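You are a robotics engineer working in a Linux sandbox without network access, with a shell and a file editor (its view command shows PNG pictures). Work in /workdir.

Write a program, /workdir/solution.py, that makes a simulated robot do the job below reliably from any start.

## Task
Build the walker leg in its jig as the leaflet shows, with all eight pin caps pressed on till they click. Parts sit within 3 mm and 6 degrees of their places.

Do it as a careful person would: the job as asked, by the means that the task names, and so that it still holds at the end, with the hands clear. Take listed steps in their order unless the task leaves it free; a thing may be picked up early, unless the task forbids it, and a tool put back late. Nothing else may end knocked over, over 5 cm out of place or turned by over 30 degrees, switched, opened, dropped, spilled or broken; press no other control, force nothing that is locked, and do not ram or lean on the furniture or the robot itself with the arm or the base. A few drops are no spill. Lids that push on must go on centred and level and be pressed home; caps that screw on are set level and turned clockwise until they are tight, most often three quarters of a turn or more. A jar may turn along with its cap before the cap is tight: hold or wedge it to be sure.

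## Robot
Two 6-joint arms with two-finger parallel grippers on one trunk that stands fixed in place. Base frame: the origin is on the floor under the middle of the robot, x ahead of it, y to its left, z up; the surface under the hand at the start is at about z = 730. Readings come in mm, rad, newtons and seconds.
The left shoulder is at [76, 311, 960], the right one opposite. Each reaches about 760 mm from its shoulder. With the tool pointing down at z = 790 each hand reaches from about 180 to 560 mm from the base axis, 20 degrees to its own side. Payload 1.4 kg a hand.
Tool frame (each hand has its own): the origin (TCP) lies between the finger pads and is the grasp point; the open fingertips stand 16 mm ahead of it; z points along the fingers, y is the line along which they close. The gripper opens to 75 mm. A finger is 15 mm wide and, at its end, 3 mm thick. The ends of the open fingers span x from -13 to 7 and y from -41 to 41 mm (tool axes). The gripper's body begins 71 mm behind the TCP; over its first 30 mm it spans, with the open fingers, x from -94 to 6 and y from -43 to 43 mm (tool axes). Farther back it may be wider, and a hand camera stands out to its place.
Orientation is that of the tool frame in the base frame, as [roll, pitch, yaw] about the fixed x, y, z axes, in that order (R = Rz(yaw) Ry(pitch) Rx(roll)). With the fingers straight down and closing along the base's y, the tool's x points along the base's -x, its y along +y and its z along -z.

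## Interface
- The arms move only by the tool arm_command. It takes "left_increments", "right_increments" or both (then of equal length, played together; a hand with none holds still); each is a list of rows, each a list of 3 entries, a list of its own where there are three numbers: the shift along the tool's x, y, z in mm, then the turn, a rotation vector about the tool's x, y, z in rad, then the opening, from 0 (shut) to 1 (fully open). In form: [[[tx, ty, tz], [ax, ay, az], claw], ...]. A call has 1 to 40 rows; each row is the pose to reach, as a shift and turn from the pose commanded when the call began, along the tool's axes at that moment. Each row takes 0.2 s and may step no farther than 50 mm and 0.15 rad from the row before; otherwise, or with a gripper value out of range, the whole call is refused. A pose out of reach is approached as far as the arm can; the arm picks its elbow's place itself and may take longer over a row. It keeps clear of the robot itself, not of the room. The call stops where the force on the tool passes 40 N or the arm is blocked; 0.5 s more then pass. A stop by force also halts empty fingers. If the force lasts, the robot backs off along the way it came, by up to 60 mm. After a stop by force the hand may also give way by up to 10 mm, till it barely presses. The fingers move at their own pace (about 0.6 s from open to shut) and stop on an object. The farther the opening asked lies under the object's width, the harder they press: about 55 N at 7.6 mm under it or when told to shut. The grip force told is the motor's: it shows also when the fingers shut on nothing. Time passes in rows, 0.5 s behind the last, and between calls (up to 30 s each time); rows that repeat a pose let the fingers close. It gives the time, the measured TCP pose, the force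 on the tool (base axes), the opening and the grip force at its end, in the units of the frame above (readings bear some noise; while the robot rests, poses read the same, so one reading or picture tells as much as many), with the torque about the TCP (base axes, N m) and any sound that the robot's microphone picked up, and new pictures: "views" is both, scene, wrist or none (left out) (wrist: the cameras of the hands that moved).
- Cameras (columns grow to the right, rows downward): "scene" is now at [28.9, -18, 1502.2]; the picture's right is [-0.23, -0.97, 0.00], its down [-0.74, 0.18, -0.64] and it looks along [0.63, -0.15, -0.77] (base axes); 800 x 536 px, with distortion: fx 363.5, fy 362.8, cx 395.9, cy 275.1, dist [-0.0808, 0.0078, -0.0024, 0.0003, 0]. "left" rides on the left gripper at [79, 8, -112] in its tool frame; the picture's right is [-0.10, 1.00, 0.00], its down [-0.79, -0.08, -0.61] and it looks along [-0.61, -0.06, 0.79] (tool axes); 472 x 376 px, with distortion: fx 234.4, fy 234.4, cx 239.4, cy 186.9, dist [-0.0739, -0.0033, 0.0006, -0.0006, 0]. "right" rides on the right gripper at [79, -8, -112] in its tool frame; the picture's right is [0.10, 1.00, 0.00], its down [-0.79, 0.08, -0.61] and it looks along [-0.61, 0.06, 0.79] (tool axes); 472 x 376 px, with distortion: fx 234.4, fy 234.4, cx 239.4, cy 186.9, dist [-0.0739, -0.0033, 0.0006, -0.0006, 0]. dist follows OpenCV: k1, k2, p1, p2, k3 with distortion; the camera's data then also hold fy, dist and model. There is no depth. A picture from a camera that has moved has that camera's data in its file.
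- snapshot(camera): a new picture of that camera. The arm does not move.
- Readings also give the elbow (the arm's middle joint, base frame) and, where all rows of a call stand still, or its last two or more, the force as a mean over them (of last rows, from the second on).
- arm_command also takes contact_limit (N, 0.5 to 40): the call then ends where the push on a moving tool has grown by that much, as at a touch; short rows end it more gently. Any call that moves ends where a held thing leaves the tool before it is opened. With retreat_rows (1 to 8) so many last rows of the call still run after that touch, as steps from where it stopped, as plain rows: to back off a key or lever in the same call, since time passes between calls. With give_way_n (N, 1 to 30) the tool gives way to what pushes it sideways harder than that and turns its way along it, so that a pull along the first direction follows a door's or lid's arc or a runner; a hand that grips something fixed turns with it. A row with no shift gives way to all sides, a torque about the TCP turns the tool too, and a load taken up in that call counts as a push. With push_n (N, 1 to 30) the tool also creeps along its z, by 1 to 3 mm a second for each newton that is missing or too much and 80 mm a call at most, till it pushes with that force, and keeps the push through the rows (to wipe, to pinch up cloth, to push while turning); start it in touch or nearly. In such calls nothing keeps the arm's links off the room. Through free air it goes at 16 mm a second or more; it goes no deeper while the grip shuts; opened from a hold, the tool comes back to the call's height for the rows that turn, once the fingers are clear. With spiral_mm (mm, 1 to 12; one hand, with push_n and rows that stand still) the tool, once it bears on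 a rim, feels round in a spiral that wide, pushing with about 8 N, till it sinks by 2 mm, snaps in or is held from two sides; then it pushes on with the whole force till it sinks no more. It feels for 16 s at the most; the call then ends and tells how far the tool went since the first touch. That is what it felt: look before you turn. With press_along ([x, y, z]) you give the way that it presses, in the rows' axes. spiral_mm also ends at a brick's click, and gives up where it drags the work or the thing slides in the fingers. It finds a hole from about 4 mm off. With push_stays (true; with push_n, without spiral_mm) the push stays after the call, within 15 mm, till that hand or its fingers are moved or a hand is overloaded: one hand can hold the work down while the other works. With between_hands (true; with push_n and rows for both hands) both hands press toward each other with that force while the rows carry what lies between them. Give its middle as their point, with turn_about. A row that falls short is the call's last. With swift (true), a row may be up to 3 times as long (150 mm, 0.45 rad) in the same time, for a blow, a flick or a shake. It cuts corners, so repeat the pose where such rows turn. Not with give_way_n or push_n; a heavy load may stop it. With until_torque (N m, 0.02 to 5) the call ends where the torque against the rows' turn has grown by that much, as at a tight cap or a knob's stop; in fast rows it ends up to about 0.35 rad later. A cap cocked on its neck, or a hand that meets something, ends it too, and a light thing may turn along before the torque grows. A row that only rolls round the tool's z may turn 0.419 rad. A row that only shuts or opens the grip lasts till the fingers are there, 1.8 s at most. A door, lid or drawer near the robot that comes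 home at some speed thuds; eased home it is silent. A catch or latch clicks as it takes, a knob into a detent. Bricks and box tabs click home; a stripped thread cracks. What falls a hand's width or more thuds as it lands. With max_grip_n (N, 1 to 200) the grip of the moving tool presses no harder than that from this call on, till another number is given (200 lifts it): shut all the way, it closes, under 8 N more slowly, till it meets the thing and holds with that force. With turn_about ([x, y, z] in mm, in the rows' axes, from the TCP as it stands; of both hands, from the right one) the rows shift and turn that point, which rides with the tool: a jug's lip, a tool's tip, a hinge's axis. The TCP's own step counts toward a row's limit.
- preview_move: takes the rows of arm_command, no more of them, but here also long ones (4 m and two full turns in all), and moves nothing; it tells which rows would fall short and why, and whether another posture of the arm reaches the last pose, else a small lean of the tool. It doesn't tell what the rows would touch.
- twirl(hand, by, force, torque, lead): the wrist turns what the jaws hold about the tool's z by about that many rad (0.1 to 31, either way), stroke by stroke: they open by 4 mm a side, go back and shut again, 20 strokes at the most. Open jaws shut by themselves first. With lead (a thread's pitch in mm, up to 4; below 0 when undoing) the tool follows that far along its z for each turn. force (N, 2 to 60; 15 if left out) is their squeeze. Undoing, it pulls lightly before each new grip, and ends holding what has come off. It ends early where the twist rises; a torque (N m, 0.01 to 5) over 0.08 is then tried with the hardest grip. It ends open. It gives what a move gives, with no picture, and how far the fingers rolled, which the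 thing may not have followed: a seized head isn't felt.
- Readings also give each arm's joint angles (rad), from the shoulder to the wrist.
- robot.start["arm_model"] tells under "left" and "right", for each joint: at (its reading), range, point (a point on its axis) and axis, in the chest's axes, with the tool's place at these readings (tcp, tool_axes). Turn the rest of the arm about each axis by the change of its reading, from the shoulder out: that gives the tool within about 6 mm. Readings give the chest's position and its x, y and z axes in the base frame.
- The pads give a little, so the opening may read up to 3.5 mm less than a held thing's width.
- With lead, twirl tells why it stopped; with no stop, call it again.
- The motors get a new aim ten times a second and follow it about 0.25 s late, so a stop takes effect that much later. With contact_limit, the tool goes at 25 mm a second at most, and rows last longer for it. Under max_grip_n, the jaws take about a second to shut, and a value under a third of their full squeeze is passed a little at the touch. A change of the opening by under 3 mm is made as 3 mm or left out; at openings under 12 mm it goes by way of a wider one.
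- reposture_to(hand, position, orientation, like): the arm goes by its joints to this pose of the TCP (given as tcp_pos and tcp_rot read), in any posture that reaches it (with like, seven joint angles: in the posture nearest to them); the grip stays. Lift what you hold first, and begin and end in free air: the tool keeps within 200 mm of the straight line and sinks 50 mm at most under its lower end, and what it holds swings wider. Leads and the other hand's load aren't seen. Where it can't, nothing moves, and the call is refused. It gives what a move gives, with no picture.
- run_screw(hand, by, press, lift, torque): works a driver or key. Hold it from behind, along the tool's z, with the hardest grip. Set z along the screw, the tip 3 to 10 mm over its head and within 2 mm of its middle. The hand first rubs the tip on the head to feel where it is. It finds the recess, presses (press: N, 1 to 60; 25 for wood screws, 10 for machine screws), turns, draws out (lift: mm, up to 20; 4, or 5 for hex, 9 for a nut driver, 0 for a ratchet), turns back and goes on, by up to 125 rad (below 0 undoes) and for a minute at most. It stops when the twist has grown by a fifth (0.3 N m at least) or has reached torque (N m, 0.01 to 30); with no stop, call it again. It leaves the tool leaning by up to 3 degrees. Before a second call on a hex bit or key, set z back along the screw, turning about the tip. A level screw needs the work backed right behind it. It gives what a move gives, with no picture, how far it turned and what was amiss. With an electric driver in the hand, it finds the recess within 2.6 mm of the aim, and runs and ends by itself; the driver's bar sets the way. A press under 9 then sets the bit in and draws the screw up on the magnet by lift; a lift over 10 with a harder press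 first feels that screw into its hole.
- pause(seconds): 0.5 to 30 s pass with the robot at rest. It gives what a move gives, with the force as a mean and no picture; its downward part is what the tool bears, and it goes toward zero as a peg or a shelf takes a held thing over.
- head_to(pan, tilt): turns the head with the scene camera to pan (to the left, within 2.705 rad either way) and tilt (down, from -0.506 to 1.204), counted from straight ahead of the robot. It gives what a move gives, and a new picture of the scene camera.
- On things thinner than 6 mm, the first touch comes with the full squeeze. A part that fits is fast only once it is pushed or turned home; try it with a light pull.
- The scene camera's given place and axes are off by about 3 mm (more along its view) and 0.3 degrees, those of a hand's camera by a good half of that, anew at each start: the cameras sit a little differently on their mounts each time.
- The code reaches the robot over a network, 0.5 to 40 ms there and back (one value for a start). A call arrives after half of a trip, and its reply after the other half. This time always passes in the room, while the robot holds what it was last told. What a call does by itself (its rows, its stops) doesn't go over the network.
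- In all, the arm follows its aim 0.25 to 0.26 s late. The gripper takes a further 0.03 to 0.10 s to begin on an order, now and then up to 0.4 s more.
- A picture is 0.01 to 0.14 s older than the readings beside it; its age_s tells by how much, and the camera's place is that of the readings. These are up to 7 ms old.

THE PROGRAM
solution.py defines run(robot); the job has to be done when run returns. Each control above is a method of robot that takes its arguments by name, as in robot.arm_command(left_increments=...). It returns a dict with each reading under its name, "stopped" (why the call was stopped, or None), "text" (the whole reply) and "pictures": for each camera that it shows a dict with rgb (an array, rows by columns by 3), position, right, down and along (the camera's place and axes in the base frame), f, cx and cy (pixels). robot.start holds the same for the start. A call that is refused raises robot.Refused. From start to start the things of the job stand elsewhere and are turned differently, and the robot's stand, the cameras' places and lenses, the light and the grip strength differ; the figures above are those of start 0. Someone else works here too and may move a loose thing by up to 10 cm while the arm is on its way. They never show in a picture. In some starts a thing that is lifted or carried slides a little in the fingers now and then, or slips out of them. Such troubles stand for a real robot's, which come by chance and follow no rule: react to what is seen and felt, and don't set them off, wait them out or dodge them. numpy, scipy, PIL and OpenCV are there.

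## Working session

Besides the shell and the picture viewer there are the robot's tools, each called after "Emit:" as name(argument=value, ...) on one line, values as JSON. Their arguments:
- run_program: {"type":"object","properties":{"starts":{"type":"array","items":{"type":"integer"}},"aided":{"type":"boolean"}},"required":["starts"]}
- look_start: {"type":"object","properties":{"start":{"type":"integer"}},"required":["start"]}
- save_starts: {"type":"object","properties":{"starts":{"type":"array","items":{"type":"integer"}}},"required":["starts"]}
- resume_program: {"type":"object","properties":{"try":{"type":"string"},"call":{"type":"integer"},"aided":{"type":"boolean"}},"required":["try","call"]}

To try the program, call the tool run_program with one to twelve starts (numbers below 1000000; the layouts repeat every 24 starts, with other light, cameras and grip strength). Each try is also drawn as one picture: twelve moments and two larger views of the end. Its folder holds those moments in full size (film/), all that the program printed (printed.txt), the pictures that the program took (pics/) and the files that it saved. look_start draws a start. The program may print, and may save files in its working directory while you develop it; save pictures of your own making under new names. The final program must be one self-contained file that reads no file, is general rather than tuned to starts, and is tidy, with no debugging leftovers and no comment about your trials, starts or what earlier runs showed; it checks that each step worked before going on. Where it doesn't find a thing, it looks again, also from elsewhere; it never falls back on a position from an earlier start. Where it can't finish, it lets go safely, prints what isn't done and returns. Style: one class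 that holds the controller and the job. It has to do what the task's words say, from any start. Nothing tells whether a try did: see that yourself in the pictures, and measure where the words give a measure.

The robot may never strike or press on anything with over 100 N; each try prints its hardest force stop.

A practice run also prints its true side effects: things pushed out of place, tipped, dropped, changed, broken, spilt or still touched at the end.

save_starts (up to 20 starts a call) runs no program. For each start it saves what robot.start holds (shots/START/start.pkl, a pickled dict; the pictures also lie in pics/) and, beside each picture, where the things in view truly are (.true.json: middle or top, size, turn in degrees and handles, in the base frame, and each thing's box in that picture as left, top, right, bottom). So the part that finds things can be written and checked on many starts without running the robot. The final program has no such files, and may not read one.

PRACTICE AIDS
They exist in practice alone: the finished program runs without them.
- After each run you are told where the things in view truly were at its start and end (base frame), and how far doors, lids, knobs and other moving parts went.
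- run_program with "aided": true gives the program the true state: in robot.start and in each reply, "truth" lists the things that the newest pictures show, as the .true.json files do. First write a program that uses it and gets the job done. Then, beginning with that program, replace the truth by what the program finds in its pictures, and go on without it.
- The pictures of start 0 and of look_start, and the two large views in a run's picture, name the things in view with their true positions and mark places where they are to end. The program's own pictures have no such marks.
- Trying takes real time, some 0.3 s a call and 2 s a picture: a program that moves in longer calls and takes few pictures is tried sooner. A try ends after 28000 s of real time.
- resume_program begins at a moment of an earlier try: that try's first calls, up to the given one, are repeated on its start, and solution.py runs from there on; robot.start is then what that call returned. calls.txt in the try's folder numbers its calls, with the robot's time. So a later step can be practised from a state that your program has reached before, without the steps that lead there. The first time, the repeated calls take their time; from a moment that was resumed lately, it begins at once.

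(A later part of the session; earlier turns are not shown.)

```bash
cd /workdir && cat src/45_survey.py src/55_entry.py src/60_arms.py
```

```text
# ---------------------------------------------------------------- finding things on the table

CELL = 2.0
CELLS = grid(np.arange(130, 860, CELL), np.arange(-750, 750, CELL)).reshape(-1, 750, 2)
HUES = {'knee': (0.36, 0.17), 'foot': (0.08, 0.14), 'thigh': (-0.38, 0.17), 'shin': (np.pi, 0.4)}
CREDIBLE = {'hip': 0.52, 'knee': 0.52, 'foot': 0.5, 'sole': 0.36, 'thigh': 0.38, 'shin': 0.38, 'cap': 0.38}
FOOTPRINTS = {'hip': (42, 42), 'knee': (42, 42), 'foot': (54, 30), 'sole': (70, 10), 'thigh': (76, 9), 'shin': (90, 9)}


def tints(rgb):
    """Brightness, greenness and warmth of colours, on a logarithmic scale."""
    return np.log(np.float32(rgb) + 8) @ np.float32([(1 / 3, -0.5, 1), (1 / 3, 1, 0), (1 / 3, -0.5, -1)])


def ramp(value, low, high):
    return np.clip((value - low) / (high - low), 0, 1)


def likeness(tint, name):
    """How well tints agree with the colour of a kind of part."""
    vivid = norm(tint[..., 1:])
    if name not in HUES:
        return ramp(vivid, 0.45, 0.25)
    hue, spread = HUES[name]
    off = np.angle((tint[..., 2] + 1j * tint[..., 1]) * np.exp(-1j * hue))
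    return ramp(vivid, 0.3, 0.7) * np.exp(-0.5 * (off / spread) ** 2)


def greenness(tint):
    return ramp(tint[..., 1], 0.07, 0.14) * (np.abs(tint[..., 2]) < 0.4)


def window(board, xy, reach):
    """Cells about a place, in rows along the board's sides."""
    u, v = (np.arange(-r, r + 1, CELL) for r in np.broadcast_to(reach, 2))
    return (xy + grid(u, v) @ board[:2, :2].T).reshape(len(u), len(v), 2)


def from_above(view, cells, z):
    """The picture's tints over the cells at a height, which cells it shows, and their pixels."""
    points = np.dstack([cells, np.full(cells.shape[:2], z)])
    pixels = np.float32(project(view, points))
    shown = at(view.free, pixels) & (unit(points - view.T[:3, 3]) @ view.T[:3, 2] > 0.58)
    return tints(cv2.remap(view.rgb, pixels, None, cv2.INTER_LINEAR)), shown, pixels


def beyond(T, size, xy):
    """How far places lie beyond the sides of a rectangle about a pose, along each of its axes."""
    return np.abs((xy - T[:2, 3]) @ T[:2, :2]) - np.divide(size, 2)


def stencil(size, yaw):
    reach = np.ceil(norm(np.array(size)) / 2 / CELL) * CELL
    line = np.arange(-reach, reach + 1, CELL)
    return np.float32(ramp(-beyond(pose(R=about(2, yaw)), size, grid(line, line)), -CELL / 2, CELL / 2).prod(-1)).reshape(len(line), -1)


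def best_rectangle(weights, size, z):
    """The pose of the rectangle that covers the most weight, and the mean weight under it."""
    def best(yaws):
        sums = [cv2.filter2D(np.float32(weights), -1, stencil(size, yaw), borderType=cv2.BORDER_CONSTANT) for yaw in yaws]
        k = np.argmax([s.max() for s in sums])
        return yaws[k], sums[k]

    yaw, sums = best(best(np.arange(0, np.pi, np.pi / 18))[0] + np.linspace(-0.1, 0.1, 17))
    return pose((*CELLS[sums > sums.max() - 0.5].mean(0), z), about(2, yaw)), sums.max() * CELL ** 2 / np.prod(size)


def levelled(T, z):
    return pose((*T[:2, 3], z), about(2, np.arctan2(T[1, 0], T[0, 0])))


def find_board(view):
    tint, shown, _ = from_above(view, CELLS, BOARD)
    board, share = best_rectangle((greenness(tint) - 0.3) * shown, BOARD_SIZE, BOARD)
    return board if share > 0.15 else None


def find_jig(view, board, built):
    """The jig's pose as the head camera shows it, or None."""
    tint, shown, _ = from_above(view, CELLS, BOARD + 10)
    weights = np.where((beyond(board, BOARD_SIZE, CELLS).max(-1) < 0) & shown, 0.6 - greenness(tint), 0)
    T, share = best_rectangle(weights, JIG_SIZE, BOARD)
    prior = belief((5, 5, 0.3), (0.002, 0.002, 0.03))
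    found = max((fit(view, built, T @ pose(R=about(2, yaw)), prior, (3, 3) + FINE) for yaw in (0, np.pi)), key=lambda f: f.score)
    return levelled(found.T, BOARD) if share > 0.25 and found.score > 0.2 else None


def silhouette(view, bodies, grow=0):
    """The pixels that the bodies, each a (shape, pose), cover."""
    mask = np.zeros(view.free.shape, np.uint8)
    for body, T in bodies:
        for corners in body.corners:
            lower, upper = np.split(project(view, apply(T, corners)), 2)
            for polygon in (lower, upper, *np.stack([lower, upper, np.roll(upper, 1, 0), np.roll(lower, 1, 0)], 1)):
                fill(mask, polygon)
    return (cv2.dilate if grow > 0 else cv2.erode)(mask, disc(abs(grow))) > 0


def oddness(tint, shown):
    """How much each cell differs both from its row and from its column, as the long edges of board and table do not."""
    differences = []
    for axis in (0, 1):
        padded = np.pad(np.where(shown[..., None], tint, np.inf), [(48, 48) if i == axis else (0, 0) for i in range(3)], constant_values=np.inf)
        line = np.sort([np.take(padded, k + np.arange(tint.shape[axis]), axis) for k in range(0, 97, 6)], 0)
        ground = np.take_along_axis(line, np.isfinite(line).sum(0)[None] // 2 % 17, 0)[0]
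        differences.append(norm((tint - ground) * [1, 3, 1]))
    return ramp(np.minimum(*differences), 0.06, 0.22) * shown


def find_leads(view, cells, board, standing, names):
    """Places where a picture suggests loose parts of these kinds, the likeliest first."""
    tint, shown, pixels = from_above(view, cells, BOARD + 7)
    tint = cv2.GaussianBlur(tint, (0, 0), 0.6)
    shown &= ~at(silhouette(view, standing, 2), pixels)
    vivid = cv2.dilate(np.uint8(norm(tint[..., 1:]) > 0.55), disc(3)) > 0
    green = np.float32(greenness(tint) * (shown & ~vivid))[..., None] + 1e-4
    lighter, greener, _ = np.moveaxis(tint - cv2.GaussianBlur(green * tint, (0, 0), 20) / cv2.GaussianBlur(green, (0, 0), 20)[..., None], -1, 0)
    grey = oddness(tint, shown) * ramp(-greener, 0.03, 0.09) * ~vivid if {'hip', 'sole'} & set(names) else 0
    shade = {'hip': grey * ramp(lighter, 0, 0.3), 'sole': grey * ramp(lighter, 0.8, 0.45)}
    leads = []
    for name in names:
        if name == 'cap':
            light = cv2.GaussianBlur(tint[..., 0], (0, 0), 1.2)
            ring = np.sort([np.roll(light, np.round(7.5 * about(2, a)[:2, 0]).astype(int), (0, 1)) for a in np.arange(12) * np.pi / 6], 0)
            score = (np.minimum(ring[1] - light, 0.7) * 1.4 + 0.1 * (ring[6] - light)) * likeness(cv2.blur(tint, (5, 5)), name)
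            score *= ramp(cv2.blur(lighter, (3, 3)), 0.3, -0.1)
        else:
            match, size = np.float32(likeness(tint, name) * shade.get(name, 1) * shown), FOOTPRINTS[name]
            score = np.full(match.shape, -1.0)
            for yaw in np.arange(0, np.pi, np.pi / (4 if size[1] > 20 else 14)):
                core, near, far = (stencil(np.add(size, grow), yaw) for grow in (0, 26, 44))
                core, near, far = ((cv2.filter2D(match, -1, k, borderType=cv2.BORDER_CONSTANT), k.sum()) for k in (core, near, far))
                score = np.maximum(score, core[0] / core[1] - 1.5 * (far[0] - near[0]) / (far[1] - near[1]))
        score = score * shown * ramp(beyond(board, BOARD_SIZE, cells).max(-1), 140, 40)
        peaks = score * (score >= cv2.dilate(score, disc(5)))
        for _ in range(14 if name == 'cap' else 5):
            i = np.unravel_index(peaks.argmax(), peaks.shape)
            if peaks[i] > 0.15:
                leads.append(Record(name=name, xy=cells[i], score=peaks[i]))
            peaks[norm(cells - cells[i]) < (13 if name == 'cap' else 24)] = 0
    return sorted(leads, key=lambda lead: -lead.score)


def ways_to_lie(kind, R, xy, platforms):
    """How a part turned by R may lie about a place: flat on a platform, flat beside it or tipped over an edge of it.

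    A platform is (pose, size, height of its top, height of the ground). Gives attitudes, heights and beliefs.
    """
    for T, size, top, ground in platforms:
        out = beyond(T, size, xy)
        if out.max() < 15:
            yield R, top, belief((6, 6, 1.5), (0.015, 0.015, 0.1))
        if out.max() > -10 and ground == TABLE:
            yield R, ground, belief((6, 6, 1.5), (0.015, 0.015, 0.1))
        for axis in (0, 1):
            away = T[:3, axis] * np.sign((xy - T[:2, 3]) @ T[:2, axis])
            half = np.ptp(kind.body.hull @ R.T @ away) / 2
            if -15 < out[axis] < half + 10 and out[1 - axis] < 15 and half > 10:
                tilt = np.arcsin(min((top - ground) / (half + np.clip(out[axis], 0.1 * half, 0.9 * half)), 0.6))
                yield rot(tilt * np.cross(Z, away)) @ R, ground, belief((6, 6, 2.5), (0.05, 0.12, 0.1), np.c_[away, np.cross(Z, away), Z])


def misfit(kind, T, platforms):
    """By how many mm a part in a pose would sink into a platform or have its weight on the wrong side of an edge."""
    points, centre = apply(T, kind.body.hull), apply(T, [kind.centre])[0]
    lowest, worst = points[:, 2].min(), 0.0
    for P, size, top, ground in platforms:
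        out = beyond(P, size, centre[:2]).max()
        if abs(lowest - top) < 5:
            worst = max(worst, out)
        elif lowest < top:
            worst = max(worst, -out, np.minimum(top - points[:, 2] - 1.5, -beyond(P, size, points[:, :2]).max(1)).max())
    return worst


def in_line(view, T, centre, point):
    """T shifted, at its height, so that the camera sees its centre in line with a point."""
    eye, centre = view.T[:3, 3], apply(T, [centre])[0]
    return shifted(T, eye + (point - eye) * (centre[2] - eye[2]) / (point[2] - eye[2]) - centre)


def board_tint(view, pixel):
    """The tint of the board near a pixel."""
    tint = tints(view.rgb[::4, ::4])
    far = norm(grid(*[np.arange(0, n, 4) for n in view.free.shape])[:, ::-1] - pixel).reshape(tint.shape[:2])
    weights = greenness(tint) * (norm(tint[..., 1:]) < 0.45) / (far + 20) ** 3 + 1e-12
    return np.tensordot(weights, tint, 2) / weights.sum()


def colour_match(view, kind, T):
    """How well the colours within and about a part's outline agree with it."""
    inner, near, far = (silhouette(view, [(kind.body, T)], grow) & view.free for grow in (-2, 2, 5))
    if not inner.any() or not (far & ~near).any():
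        return 0.0
    inner, outer = tints(view.rgb[inner]), tints(view.rgb[far & ~near])
    if kind.name in HUES:
        return ramp(likeness(inner, kind.name).mean() - likeness(outer, kind.name).mean(), 0.1, 0.45)
    lighter, greener, warmer = (inner - board_tint(view, project(view, T[:3, 3]))).T
    if kind.name == 'hip':
        return ramp(np.median(lighter), 0.25, 0.52)
    if kind.name == 'cap':
        return ramp(np.median(lighter), 0.45, 0.18) * ramp(np.median(outer[:, 0]) - np.percentile(inner[:, 0], 15), 0.05, 0.25)
    return (ramp(np.percentile(lighter, 90), 0.9, 0.62) * ramp(np.percentile(greener, 85), -0.03, -0.08)
            * ramp(np.percentile(np.abs(warmer), 70), 0.17, 0.08))


def appraise(view, kind, T, prior, platforms, others, least_colour=0.0):
    """Fits a part near a pose; the fit's merit tells how well edges, colours and support agree."""
    found = fit(view, [(kind.body, np.eye(4))], T, prior, (4, 3) + FINE, others)
    merit = (found.score + found.all_round) / 2 * max(colour_match(view, kind, found.T), least_colour)
    merit -= 0.03 * max(misfit(kind, found.T, platforms) - 1.5, 0)
    return Record(kind=kind, name=kind.name, T=found.T, xy=apply(found.T, [kind.centre])[0, :2], merit=merit)


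def refind(view, thing, spread, others, least_colour=0.0):
    """Fits a part that was seen before and may seem to lie off by about so many mm."""
    kind, cap = thing.kind, thing.name == 'cap'
    prior = belief((spread, spread, 1 if cap else 1.6), (0.012, 0.012, 0.02 * spread))
    swung = slide(view, [(kind.body, np.eye(4))], thing.T, int(3 * spread))[0]
    starts = thing.T, in_line(view, thing.T, kind.centre, apply(swung, [kind.centre])[0])
    return max((appraise(view, kind, T, prior, (), others, least_colour) for T in starts), key=lambda found: found.merit)


def overlap(a, b):
    """Whether two finds claim the same place."""
    return any(cv2.pointPolygonTest(convex(apply(one.T, one.kind.body.hull)[:, :2]), tuple(other.xy), True) > -3 for one, other in ((a, b), (b, a)))


def identify(view, kind, xy, rests, platforms, others):
    """The ways in which a part of a kind may lie about a place, as fits, the likeliest first."""
    fits = []
    for number, rest in enumerate(rests):
        alike = (kind.symmetries[:, :3, :3] @ rest[2, :3] @ rest[2, :3] > 0.999).sum()
        families = {}
        for yaw in np.arange(0, 2 * np.pi / alike - 1e-6, min(5 / kind.radius, 0.2)):
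            for R, level, prior in ways_to_lie(kind, about(2, yaw) @ rest[:3, :3], xy, platforms):
                T = in_line(view, shifted(resting(kind.body, R), (*xy, level)), kind.centre, np.r_[xy, BOARD + 7])
                swung, vote = slide(view, [(kind.body, np.eye(4))], T, 7 if kind.name == 'cap' else 20)
                T = in_line(view, T, kind.centre, apply(swung, [kind.centre])[0])
                families.setdefault((level, R[2] @ rest[2, :3] > 0.999), []).append((vote - 0.01 * misfit(kind, T, platforms), T, prior))
        for family in families.values():
            for _, T, prior in sorted(family, key=lambda guess: -guess[0])[:3]:
                fits.append(appraise(view, kind, T, prior, platforms, others))
                fits[-1].merit -= 0.06 * (number > 0)
    return sorted(fits, key=lambda found: -found.merit)


# ---------------------------------------------------------------- how each part goes into its seat

SOLE_PROUD = 10.0  # the fingers let go of the sole this far over its seat, for the foot is in their way


def corner(x, y, toward=None, lean=None):
    """A way in for a part without a lead-in.

    The part comes tilted by lean about its lowest corner and off toward the middle of its pocket;
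    it is then slid toward the pocket's corner and set level.
    """
    toward = unit(np.sign([x, y, 0.0]) if toward is None else np.array(toward))
    return Record(low=np.array([x, y, 0.0]), toward=toward, lean=0.085 * np.cross(Z, toward) if lean is None else np.array(lean))


STRAIGHT = Record(low=np.zeros(3), toward=np.zeros(3), lean=np.zeros(3))

# depth: how far the part sinks from the first touch; home: how far over its seat it is surely in; push: in newtons.
ENTRIES = {
    'hip': Record(depth=5, home=3.2, push=7, ways=[corner(x, y * side) for x, y in ((-20, 22.5), (24, 26.5)) for side in (-1, 1)]),
    'knee': Record(depth=5, home=3.2, push=7, ways=[corner(x, y) for x in (-24, 24) for y in (-25, 25)]),
    'foot': Record(depth=5, home=3.2, push=7, ways=[corner(-19, -38.5), corner(-19, 13.5)]),
    'sole': Record(depth=16, home=13, push=5, ways=[corner(-9, -3, (-0.8, 1, 0), (-0.1, 0, 0)), corner(-9, -23, (-0.8, -1, 0), (0.1, 0, 0))]),
    'thigh': Record(depth=15, home=5, push=5, ways=[STRAIGHT]),
    'shin': Record(depth=15, home=5, push=5, ways=[STRAIGHT]),
    'cap': Record(depth=7, home=3.5, push=5, ways=[STRAIGHT]),
}
CLICK_FORCES = (22, 28)


def first_touch(seat, depth, way):
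    """The pose in which a part first meets its seat."""
    T = shifted(seat, depth * Z)
    low = apply(T, [way.low])[0]
    return pose(low - 3.2 * seat[:3, :3] @ way.toward, rot(seat[:3, :3] @ way.lean)) @ pose(-low) @ T


class Setback(Exception):
    """A step did not work out; the part has to be looked for again."""


class Missing(Setback):
    """A whole search found no part of the wanted kind."""


class LegBuilder:
    """Controls both arms and does the job."""

    def __init__(self, robot):
        self.robot = robot
        self.arms = [Record(name=name, side=side, error=ERROR_MEAN.copy(), doubt=np.diag(ERROR_SPREAD ** 2), q=None,
                            lag=0.0, trail=np.zeros(6), claw=1.0, held=None, calibrated=False, parked=False)
                     for name, side in (('left', 1), ('right', -1))]
        self.heard = ''
        self.note(robot.start)
        for arm in self.arms:
            arm.aim = arm.q
            arm.mount = inv(forward(arm.side, arm.q)) @ make_view(robot.start['pictures'][arm.name]).T
        self.kinds, self.seats = catalogue(), seats_of_leg()
        self.built = [(SHAPES['jig'], np.eye(4))]
        self.jig, self.jig_doubt = None, np.zeros(3)
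        self.board = self.rough_board = None
        self.bare = np.zeros(CELLS.shape[:2], bool)  # where the board was seen to be empty
        self.loose, self.leads = [], []  # parts that were made out, and places where there may be one
        self.shunned, self.regrasps = [], 0  # tool poses at which a step failed; parts laid down since a seat was filled
        self.upset = set()  # kinds of which a part may lie any way up
        self.busy = None

    # ------------------------------------------------------------ readings

    def note(self, reply):
        """Takes in the readings of a reply."""
        for arm in self.arms:
            read = pose(reply[arm.name + '_tcp_pos'], Rotation.from_euler('xyz', reply[arm.name + '_tcp_rot']).as_matrix())
            q = inverse(arm.side, read)
            moved = np.zeros(6) if arm.q is None else q - arm.q
            arm.lag = np.clip(arm.lag - moved[0], -SHOULDER_PLAY, SHOULDER_PLAY)
            keep = np.ones(30)
            keep[REST] = np.exp(-norm(moved) / 0.5)
            arm.error *= keep
            arm.doubt = arm.doubt * np.outer(keep, keep) + np.diag((1 - keep ** 2) * ERROR_SPREAD ** 2)
            arm.q, arm.load, arm.width = q, gravity(arm.side, q), reply[arm.name + '_gripper_width']
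        self.heard += str(reply.get('heard') or '')
        return reply

    def tool(self, arm, error=None):
        """Where the tool truly is."""
        return true_tool(arm.side, arm.q + np.r_[arm.lag, np.zeros(5)], arm.error if error is None else error, arm.load)

    def camera(self, arm, error=None):
        error = arm.error if error is None else error
        return self.tool(arm, error) @ nudged(arm.mount, error[MOUNT])

    def grip(self, arm):
        """The held part's pose in the tool's frame."""
        return nudged(arm.mount, arm.error[MOUNT]) @ arm.held.seen

    def carried(self, arm):
        return self.camera(arm) @ arm.held.seen

    # ------------------------------------------------------------ moving

    def joints(self, arm, T):
        load = gravity(arm.side, joints_for(arm.side, T, arm.error))
        return joints_for(arm.side, T, arm.error, load) - np.r_[arm.lag, np.zeros(5)]

    def steer(self, arm, T, force=np.zeros(3), point=None):
        """The joint aim that holds the tool at T while it exerts a force at a point."""
        q = self.joints(arm, T)
        aim = inverse(arm.side, nudged(forward(arm.side, q), arm.trail))
        return aim if point is None else aim + leverage(arm.side, q, point) @ force / STIFFNESS

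    def play(self, arm, steps):
        """Moves through the steps, each a joint aim and the least number of rows to get there."""
        aims, arm.parked = [arm.aim], False
        for goal, rows in steps:
            goal = np.clip(goal, LIMITS[0] + 0.004, LIMITS[1] - 0.004)
            path = forward(arm.side, np.linspace(aims[-1], goal, 9))
            strides = np.array([gap(A, B) for A, B in zip(path, path[1:])]) * 8
            need = max(norm(strides[:, :3]).max() / 42, norm(strides[:, 3:]).max() / 0.13, np.abs(goal - aims[-1]).max() / 0.14)
            aims += list(np.linspace(aims[-1], goal, max(rows, int(need) + 1) + 1)[1:])
        aims = np.array(aims[1:])
        while len(aims):
            rows = inv(forward(arm.side, arm.aim)) @ forward(arm.side, aims[:40])
            turns = Rotation.from_matrix(rows[:, :3, :3]).as_rotvec()
            count = np.argmax(np.r_[norm(turns), 4] > 2.8)
            increments = [[T[:3, 3].tolist(), turn.tolist(), float(arm.claw)] for T, turn in zip(rows[:count], turns)]
            reply = self.note(self.robot.arm_command(**{arm.name + '_increments': increments}, views='none'))
            arm.aim, aims = aims[count - 1], aims[count:]
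            if reply['stopped']:
                arm.aim = arm.q
                raise Setback(reply['stopped'])
            if 'out of reach' in reply['text']:
                self.log('OUT OF REACH ' + reply['text'][-300:].replace('\n', ' | '))
                arm.aim = arm.q
                return

    def move(self, arm, T, rows=1):
        arm.trail = np.zeros(6)
        self.play(arm, [(self.joints(arm, T), rows)])

    def lower(self, arm, T, height):
        """Comes down slowly to a height over T, and learns by how much the tool trails its aim."""
        goal = self.steer(arm, nudged(T, height * slant(arm.side, self.as_read(arm, T))))
        far = norm(gap(forward(arm.side, arm.aim), forward(arm.side, goal))[:3])
        brisk = [(goal + (arm.aim - goal) * 9 / far, int(far / 14))] if far > 14 else []
        self.play(arm, brisk + [(goal, 3)])
        arm.trail = gap(forward(arm.side, arm.q), forward(arm.side, arm.aim))

    def hover(self, arm, T, height):
        """Travels to over T and comes down to a height."""
        self.travel(arm, nudged(T, (height + 17) * slant(arm.side, self.as_read(arm, T))))
        self.lower(arm, T, height)

    def lift(self, arm, height, rows=4):
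        """Goes straight up, or as nearly so as the arm reaches."""
        tool = self.tool(arm)
        self.move(arm, shifted(tool, height * unit(Z - tool[2, 1] * tool[:3, 1] * (arm.held is None))), rows)

    def as_read(self, arm, T):
        return forward(arm.side, self.joints(arm, T))

    def set_opening(self, arm, width, rows=3):
        arm.claw = np.clip(width / OPEN, 0, 1)
        self.play(arm, [(arm.aim, rows)])

    def travel(self, arm, T):
        """Goes up as far as need be, across and down to T."""
        def truly(q):
            return stand(arm.side, arm.error) @ forward(arm.side, q + arm.error[OFFSET] + arm.error[SAG] * arm.load)

        end, relief = self.joints(arm, T), self.relief(floor=BOARD + 24)
        q = np.linspace(arm.q, end, int(np.abs(end - arm.q).max() / 0.1) + 2)
        line, lift = truly(q), np.zeros((len(q), 3))
        load = apply(self.grip(arm), arm.held.kind.body.hull) if arm.held else np.zeros((1, 3))
        least = min(20, *trunk_gap(line[[0, -1]]))
        for _ in range(4):
            poses = truly(q)
            room = np.minimum(np.min(hand_room(relief, poses, arm.width), 0), headroom(relief.blunt, apply(poses, load)))
            want = np.c_[np.maximum(least - trunk_gap(poses), 0), np.zeros(len(q)), np.clip(24 - room, 0, 120)]
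            if want.max() < 3:
                break
            lift += cv2.dilate(want, np.ones((5, 1), np.uint8))
            q = np.clip(joints_for(arm.side, shifted(line, lift), arm.error, arm.load), LIMITS[0] + 0.03, LIMITS[1] - 0.03)
        arm.trail = np.zeros(6)
        self.play(arm, [(aim, 1) for aim in (*q[int(lift[0, 2] == 0):], end)])
        if norm(gap(forward(arm.side, arm.q), forward(arm.side, arm.aim))[:3]) > 25:
            arm.aim = arm.q
            raise Setback('the arm did not get there')

    def park(self, arm):
        if not arm.parked:
            self.travel(arm, pose([250, 480 * arm.side, 980], tool_turn(0)))
            arm.parked = True
```

```bash
cd /workdir && cat src/70_seeing.py src/80_planning.py
```

```text
    # ------------------------------------------------------------ seeing the jig

    def look(self, arm):
        reply = self.robot.snapshot(camera=arm.name)
        self.heard += str(reply.get('heard') or '')
        view = make_view(reply['pictures'][arm.name])
        view.T = self.camera(arm)
        mask_hand(view, self.tool(arm), arm.width, 2 if arm.held else 4)
        return view

    def standing(self):
        return [(body, self.jig @ T) for body, T in self.built]

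    def survey(self):
        """Parks the arms and finds the board, the jig and leads to the loose parts with the head camera."""
        for arm in self.arms:
            self.park(arm)
        for pan, tilt in ((0.0, 1.05), (0.25, 0.95), (-0.25, 1.15)):
            view = make_view(self.robot.head_to(pan=pan, tilt=tilt)['pictures']['scene'])
            board = find_board(view)
            jig = None if board is None else find_jig(view, board, self.built)
            if jig is not None:
                break
        else:
            raise Setback('the jig was not found')
        if self.jig is None:
            self.jig, self.board, self.rough_board = jig, board, board
        elif norm(gap(self.jig, jig) * [1, 1, 1, 150, 150, 150]) > 8:
            self.log('JIG MOVED', gap(self.jig, jig))
            self.jig, self.jig_doubt = jig, np.array([25, 25, 4e-4])
        self.note_bare(view)
        self.leads = find_leads(view, window(board, board[:2, 3], BOARD_SIZE / 2 + 130), board, self.standing(), self.wanted())
        self.leads = [lead for lead in self.leads if not self.explained(lead, self.loose)]
        self.log('survey ' + ' '.join('%s%s%.2f' % (lead.name, lead.xy.round(), lead.score) for lead in self.leads if lead.score > 0.3))

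    def learn(self, arm, miss, noise):
        """Corrects the arm's errors and the jig's pose by a measurement, miss(errors, jig), unless it is too unlikely."""
        def jig(state):
            return nudged(self.jig, np.r_[state[30:32], 0, 0, 0, state[32]])

        state = before = np.r_[arm.error, 0, 0, 0]
        doubt = np.diag(np.r_[np.zeros(30), self.jig_doubt])
        doubt[:30, :30] = arm.doubt
        for _ in range(3):
            r, *others = (miss(s[:30], jig(s)) for s in (state, *(state + 1e-5 * np.eye(33))))
            J = (np.array(others) - r).T / 1e-5
            S = J @ doubt @ J.T + noise
            gain = doubt @ J.T @ np.linalg.inv(S)
            r = r + J @ (before - state)
            state = before - gain @ r
        self.chi = r @ np.linalg.solve(S, r)  # DEBUG
        if r @ np.linalg.solve(S, r) > 16 + 4 * len(r):
            return False
        doubt -= gain @ S @ gain.T
        arm.error, arm.doubt, self.jig, self.jig_doubt = state[:30], doubt[:30, :30], jig(state), np.diag(doubt)[30:]
        return True

    def sight_jig(self, arm, view, search=False):
        """Finds the jig in a hand camera's picture; learns the arm's errors from it, and how the jig has shifted."""
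        others = [(arm.held.kind.body, self.carried(arm))] if arm.held else []
        if search:
            starts = [slide(view, self.built, self.jig @ pose(R=about(2, a)), 40)[0] for a in np.radians([-6, -3, 0, 3, 6])]
            found = max((fit(view, self.built, T, belief(15, 0.1), (9, 9) + COARSE, others) for T in starts + [self.jig]), key=lambda f: f.score)
        else:
            found = fit(view, self.built, self.jig, belief(3, 0.015), (5, 4) + FINE, others)
        view.matched = found.score if found.count >= 40 else 1.0
        view.jig = 'jig %.2f n%d' % (found.score, found.count)  # DEBUG
        if found.score < 0.3 or found.count < 40:
            return False
        seen = inv(view.T) @ found.T
        learnt = self.learn(arm, lambda error, jig: gap(jig, self.camera(arm, error) @ seen), 1.5 * np.linalg.inv(found.info))
        view.jig += ' chi%.0f' % self.chi  # DEBUG
        view.T = self.camera(arm)
        return learnt

    def regain_jig(self, arm):
        """Looks for the jig where it may have been pushed to: from above it, and then with the head."""
        for _ in range(2):
            self.jig_doubt = self.jig_doubt + [100, 100, 2e-3]
            T, cost = self.vantages(arm, apply(self.jig, [(0, 0, 15)])[0], 280)
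            self.travel(arm, T[cost.argmin()])
            view = self.look(arm)
            if self.sight_jig(arm, view, search=True):
                self.log('regained ' + view.jig)
                return
            self.survey()
        raise Setback('the jig is lost')

    def vantages(self, arm, target, far):
        """Tool poses from which the hand's camera has a point in clear view from so far or farther, and a cost for each."""
        *turns, extra = grid(np.arange(24) * np.pi / 12, np.linspace(-0.4, 0.8, 7), (-0.4, -0.2, 0, 0.2, 0.4), (0, 45, 100)).T
        R = tool_turn(*turns)
        T = pose(target - R @ arm.mount[:3, 3] - (far + extra)[:, None] * (R @ SIGHT), R)
        cost = posture_cost(arm.side, arm.error, T, 0, 0.3) + ((np.arccos(-R[:, 2] @ SIGHT) - 0.45) / 0.35) ** 2
        cost += np.maximum(40 - trunk_gap(T), 0) / 10 + extra / 25
        return T, np.where(np.min(hand_room(self.relief(floor=BOARD + 20), T, OPEN), 0) > 22, cost, np.inf)

    def use(self, arm):
        """Makes an arm the one that works: the other goes out of the way, and its own errors are learnt."""
        if self.busy not in (None, arm):
            self.park(self.busy)
        self.busy = arm
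        if not arm.calibrated:
            self.calibrate(arm)

    def calibrate(self, arm):
        """Looks at the jig from far, then in postures that differ as much as may be."""
        centre, arm.claw, sightings = apply(self.jig, [(0, 0, 15)])[0], 1.0, 0
        T, cost = self.vantages(arm, centre, 310)
        poses = [T[cost.argmin()]]
        T, cost = self.vantages(arm, centre, 235)
        T = T[cost < cost.min() + 2.2]
        q = joints_for(arm.side, T, arm.error, TYPICAL_LOAD) * [1, 1, 1, 1, 1.3, 0.45]
        chosen = [norm(q - q.mean(0)).argmin()]
        for _ in range(6):
            chosen.append(norm(q[:, None] - q[chosen]).min(1).argmax())
        for T in poses + [T[i] for i in chosen[:1] + sorted(chosen[1:], key=lambda i: q[i, 5])]:
            self.travel(arm, T)
            view = self.look(arm)
            sightings += self.sight_jig(arm, view, search=True)
            self.note_bare(view)
            self.log('cal %s %d %s' % (arm.name, sightings, view.jig))
        arm.calibrated = sightings > 3
        if not arm.calibrated:
            arm.error, arm.doubt = ERROR_MEAN.copy(), np.diag(ERROR_SPREAD ** 2)
            self.survey()
            raise Setback('the jig was not seen')

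    def check_grip(self, arm, view, first=False):
        """Finds how the part sits in the fingers, and whether it has slid since the first look."""
        held, axes = arm.held, self.tool(arm)[:3, :3]
        body, T, cap = [(held.kind.body, np.eye(4))], view.T @ held.anchor, held.kind.name == 'cap'
        prior = belief((1, 2, 1), (0.01, 0.02, 0.02), axes) if first or not cap else belief((0.3, 0.3, 0.6), 0.01, T[:3, :3])
        found = fit(view, body, T, prior, (5, 4) * first + FINE, self.standing(), self.carried(arm))
        if found.score < 0.85 * held.score:
            prior = belief((0.4, 0.4, 4), 0.01, T[:3, :3]) if cap else belief((5, 2, 4), (0.02, 0.2, 0.02), axes)
            pad = self.tool(arm) @ pose(PAD)
            starts = [shifted(T, d * Z) for d in (0, -4, 3)]
            if not cap:
                starts += [pad @ pose(R=about(1, a)) @ inv(pad) @ T for a in (-0.15, 0.15)] + [shifted(T, d * axes[:, 0]) for d in (-5, 5)]
            slid = max((fit(view, body, T, prior, COARSE[2 * cap:], self.standing(), start) for start in starts), key=lambda f: f.score)
            self.log('  slid? %.2f -> %.2f' % (found.score, slid.score), gap(self.grip(arm), inv(self.tool(arm)) @ slid.T))
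            if slid.score > found.score + 0.1:
                found, first = slid, True
        held.seen = inv(view.T) @ found.T
        if first:
            held.anchor, held.score = held.seen, max(found.score, 0.65)
        return found.score

    # ------------------------------------------------------------ finding parts

    def wanted(self):
        return [name for name in self.kinds if self.open_seats(name)]

    def note_bare(self, view):
        tint, shown, _ = from_above(view, CELLS, BOARD)
        self.bare[shown] = cv2.blur(np.float32(greenness(tint)), (3, 3))[shown] > 0.4

    def explained(self, lead, things):
        return any(thing.name == lead.name and norm(thing.xy - lead.xy) < 10 + 0.3 * thing.kind.radius for thing in things)

    def inspect(self, target, unlike=None):
        """Looks closely at a place, if need be unlike an earlier view, and takes stock there."""
        options = []
        for arm in self.arms:
            T, cost = self.vantages(arm, np.r_[target.xy, BOARD + 5], 205)
            cost += 0.4 * np.abs(joints_for(arm.side, T, arm.error, TYPICAL_LOAD) - arm.q).max(1) * (arm is self.busy)
            cost += 1.5 * (arm is not self.busy) - arm.side * np.clip(target.xy[1] / 60, -2, 2)
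            if unlike is not None:
                cost += 4 * np.exp(-norm(T[:, :3, :3] @ SIGHT - unlike.T[:3, :3] @ arm.mount[:3, :3].T @ SIGHT) ** 2 / 0.25)
            options.append((cost.min(), arm, T[cost.argmin()]))
        cost, arm, T = min(options, key=lambda option: option[0])
        self.leads = [lead for lead in self.leads if lead is not target]
        if cost == np.inf:
            self.loose = [thing for thing in self.loose if thing is not target]
            return None
        self.use(arm)
        arm.claw = 1.0
        self.travel(arm, T)
        view = self.look(arm)
        self.sight_jig(arm, view)
        self.take_stock(view, target)
        return view

    def take_stock(self, view, target):
        """Makes out the parts about a target, and forgets what the picture does not bear out."""
        standing = self.standing()
        found = fit(view, [(SHAPES['board'], np.eye(4))], self.rough_board, belief((5, 5, 1), (0.002, 0.002, 0.008)), COARSE, standing)
        self.board = levelled(found.T, BOARD) if found.score > 0.3 else self.rough_board
        platforms = [(self.board, BOARD_SIZE, BOARD, TABLE), (self.jig, JIG_SIZE, BOARD + JIG_TOP, BOARD)]
        self.note_bare(view)

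        def in_view(item):
            ring = np.c_[circle(*item.xy, 0.7 * self.kinds[item.name].radius + 6, 8), np.full(8, BOARD + 7)]
            return norm(item.xy - target.xy) < 110 and at(view.free, project(view, ring)).all()

        finds = [refind(view, thing, 4, standing) for thing in self.loose if in_view(thing) or thing is target]
        finds = [thing for thing in finds if thing.merit > CREDIBLE[thing.name] + 0.1]
        leads = find_leads(view, window(self.board, target.xy, 190), self.board, standing, self.wanted())
        leads = [lead for lead in leads if lead.score > 0.25 and norm(lead.xy - target.xy) < 110 and not self.explained(lead, finds)]
        if not any(lead.name == target.name and norm(lead.xy - target.xy) < 8 for lead in leads):
            leads.append(target)
        for lead in leads:
            kind = self.kinds[lead.name]
            usual = lead.name in ('hip', 'knee', 'foot') and lead.name not in self.upset
            finds += identify(view, kind, lead.xy, kind.rests[:1] if usual else kind.rests, platforms, standing)[:1]
        self.log('stock %s %s %s: ' % (target.name, target.xy.round(), view.jig) + ' '.join('%s%s%.2f/%d' % (t.name, t.xy.round(), t.merit, np.degrees(np.arccos(min(t.T[2, 2], 1)))) for t in finds if t.merit > 0.3))
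        for thing in finds:
            thing.fresh = norm(thing.xy - target.xy) < 50
        finds = [thing for thing in finds if thing.merit > CREDIBLE[thing.name]]
        finds += [thing for thing in self.loose if not in_view(thing) and thing is not target]
        self.loose = []
        for thing in sorted(finds, key=lambda thing: {'cap': 0.45, 'sole': 0.2}.get(thing.name, 0) - thing.merit):
            if not any(overlap(thing, other) for other in self.loose):
                self.loose.append(thing)
        self.leads = [lead for lead in self.leads if not self.explained(lead, self.loose) and not (in_view(lead) and norm(lead.xy - target.xy) < 60)]
        self.log('', None, view, None, 'stock')

    def promise(self, item):
        """How likely a thing or a lead is to yield the wanted part with little trouble."""
        worth = item.merit + 0.15 * item.fresh if hasattr(item, 'merit') else 0.65 * min(item.score, 1)
        failures = sum(norm(T[:2, 3] - item.xy) < 30 for T in self.shunned)
        return worth - 0.1 * failures + (0.08 * np.tanh(self.busy.side * item.xy[1] / 80) if self.busy else 0)

    def find(self, name):
        """A loose part of a kind, just seen from close by. Looks at what is known, then with the head, then all over the board."""
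        for thing in self.loose:
            thing.fresh = False
        for stage in ('known', 'head', 'sweep'):
            if stage == 'head':
                self.survey()
                self.upset.add(name)
            if stage == 'sweep':
                places = apply(self.board, grid(np.linspace(-360, 360, 7), (-150, 0, 150), [0]))
                self.leads += [Record(name=name, xy=p[:2], score=0.2) for p in places]
            view, looks = None, 0
            while options := [item for item in self.loose + self.leads if item.name == name]:
                best = max(options, key=self.promise)
                fresh = getattr(best, 'fresh', False)
                if fresh and (best.merit > CREDIBLE[name] + 0.1 or looks > 2):
                    return best
                if stage == 'known' and self.promise(best) < 0.2:
                    break
                view, looks = self.inspect(best, view if fresh else None), looks + 1
        raise Missing('no %s was found' % name)

    # ------------------------------------------------------------ planning

    def open_seats(self, name):
        return [seat for seat in self.seats if seat.name == name and not seat.filled]

    def relief(self, without=None, floor=0.0):
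        """The heights of all that stands on the table. What is beside and behind the board, as the leaflet, is taken to be tall."""
        def box(x, y):
            return grid(x, y)[[0, 2, 3, 1]]

        if self.board is None:
            return relief_of([(box((150, 950), (-750, 750)), BOARD + 50)])
        bodies = [(SHAPES['board'], self.board), *self.standing(), *[(thing.kind.body, thing.T) for thing in self.loose if thing is not without]]
        patches = [patch for body, T in bodies for patch in patches_of(body, T)]
        parts = np.vstack([apply(thing.T, thing.kind.body.hull) for thing in self.loose] + [self.board[:3, 3]])
        back = max(patches[0][0][:, 0].max() + 45, parts[:, 0].max() + 18)
        for side in (1, -1):
            edge = max((side * patches[0][0][:, 1]).max() + 70, (side * parts[:, 1]).max() + 35)
            patches.append((box((150, 950), (side * edge, side * 750)), TABLE + 40))
        patches += [(box((back + rise / 5, 950), (-750, 750)), TABLE + rise + 20) for rise in range(0, 240, 20)]
        return relief_of(patches + [(box((150, 950), (-750, 750)), floor)] * (floor > 0))

    def grasp_costs(self, arm, relief, places, grasps, widths, rise, care=1.0, slack=0.0):
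        """For each grasp, its least cost over the places that the part may have, and the number of that place."""
        T = places[:, None] @ grasps
        cost = posture_cost(arm.side, arm.error, T, rise, care)
        cost[T[..., 2, 3] - 16 * np.abs(T[..., 2, 2]) + slack < TABLE] = np.inf
        k = np.nonzero(np.isfinite(cost))
        T = T[k]
        cost[k] += room_cost(relief, T, widths[k[1]], slack)
        for bad in self.shunned:
            cost[k] += 2.5 * np.exp(((T[:, :3, :3] * bad[:3, :3]).sum((1, 2)) - 3) / 0.3 - (norm(T[:, :3, 3] - bad[:3, 3]) / 25) ** 2)
        return cost.min(0), cost.argmin(0)

    def homes(self, kind):
        """All the poses in the jig's frame that a part of a kind may still be given, and the seat of each."""
        pairs = [(seat.T @ S, seat) for seat in self.open_seats(kind.name) for S in kind.symmetries]
        return np.array([T for T, _ in pairs]), [seat for _, seat in pairs]

    def goal_costs(self, arm, relief, kind, grasps, widths):
        places = shifted(self.jig @ self.homes(kind)[0], SOLE_PROUD * Z * (kind.name == 'sole'))
        return self.grasp_costs(arm, relief, places, grasps, widths, 45, 1.5, 3.0 if arm.held else 0.0)

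    def spots(self, relief, kind):
        """Poses on the board, in several turns, round which there is room for a part."""
        p = grid(np.arange(260, 620, 20), np.arange(-340, 341, 20), [BOARD])
        free = self.bare & (np.abs(at(relief.sharp, relief_pixels(CELLS)) - BOARD) < 0.5)
        room = CELL * at(cv2.distanceTransform(np.uint8(free), cv2.DIST_L2, 3), (p[:, 1::-1] - CELLS[0, 0, ::-1]) / CELL)
        p = p[room > min(kind.radius + (30 if kind.name == 'cap' else 10), room.max() - 6)]
        return pose(p[::len(p) // 30 + 1, None], about(2, np.arange(24) * np.pi / 12)).reshape(-1, 4, 4)

    def route(self, kind, holds, relief, direct=True):
        """Chooses among the holds (arm, grasps, widths, costs) and says where the part goes next, or gives None.

        The plan holds the arm, the number of the grasp, and either a seat and the part's pose in the jig's frame
        or no seat and the pose in which the part is laid down to be gripped anew.
        """
        best, detour = Record(cost=np.inf), REGRASP_COST * (1 + self.regrasps)
        homes, seats = self.homes(kind)
        for arm, grasps, widths, costs in holds if direct else ():
            cost, k = self.goal_costs(arm, relief, kind, grasps, widths)
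            i = (cost + costs).argmin()
            if cost[i] + costs[i] < best.cost:
                best = Record(cost=cost[i] + costs[i], arm=arm, index=i, place=homes[k[i]], seat=seats[k[i]])
        if best.cost < detour + min(hold[3].min() for hold in holds):
            return best
        spots = self.spots(relief, kind)
        finals = [(arm, kind.costs + self.goal_costs(arm, relief, kind, kind.grasps, kind.widths)[0]) for arm in self.arms]

        def at_spots(arm, attitude, grasps, widths, costs, slack=0.0):
            """The cheapest grasp at each spot, and its cost."""
            costs = costs + room_cost(FLAT, attitude @ grasps, widths, slack)
            few = cheapest_of_each_turn(grasps, costs)
            if not len(few):
                return np.zeros(len(spots), int), np.full(len(spots), np.inf)
            cost = posture_cost(arm.side, arm.error, spots[:, None] @ (attitude @ grasps[few]), 45) + costs[few]
            return few[cost.argmin(1)], cost.min(1)

        onward = {}
        for release, rest, penalty in kind.lays:
            key = rest.tobytes()
            if key not in onward:
                ahead = np.min([at_spots(arm, rest @ S, kind.grasps, kind.widths, costs)[1]
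                                for arm, costs in finals for S in kind.symmetries[:1 if kind.name == 'cap' else None]], 0)
                onward[key] = np.minimum(ahead, 30 + 10 * (rest[2, 2] < 0.5) + norm(spots[:, :2, 3] - [380, 0]) / 50)
            for arm, grasps, widths, costs in holds:
                raised, slack = shifted(release, 1.5 * Z), 3.0 if arm.held else 0.0
                index, cost = at_spots(arm, raised, grasps, widths, costs, slack)
                cost += onward[key] + penalty + detour
                for j in np.argsort(cost)[:40]:
                    if cost[j] >= best.cost:
                        break
                    if np.isfinite(room_cost(relief, spots[j] @ raised @ grasps[index[j]], widths[index[j]], slack)):
                        best = Record(cost=cost[j], arm=arm, index=index[j], place=spots[j] @ raised, rest=spots[j] @ rest, seat=None)
        return best if best.cost < np.inf else None

    def plan_pick(self, thing):
        """The route for a loose part, with the tool's pose on it and the width between the fingers."""
        kind, relief, holds, tools = thing.kind, self.relief(thing), [], {}
        for arm in self.arms:
            places = thing.T @ kind.symmetries
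            cost, place = self.grasp_costs(arm, relief, places, kind.grasps, kind.widths, 40)
            k = np.flatnonzero(np.isfinite(cost))
            if len(k):
                holds.append((arm, kind.grasps[k], kind.widths[k], cost[k] + kind.costs[k] + 0.7 * (arm is not self.busy)))
                tools[arm.name] = places[place[k]] @ kind.grasps[k], kind.widths[k]
        plan = self.route(kind, holds, relief) if holds else None
        if plan:
            plan.tool, plan.width = (a[plan.index] for a in tools[plan.arm.name])
            plan.opening = plan.width + (TIGHT_PLAY if cramped(relief, plan.tool, plan.width + AMPLE_PLAY) else AMPLE_PLAY)
        return plan
```

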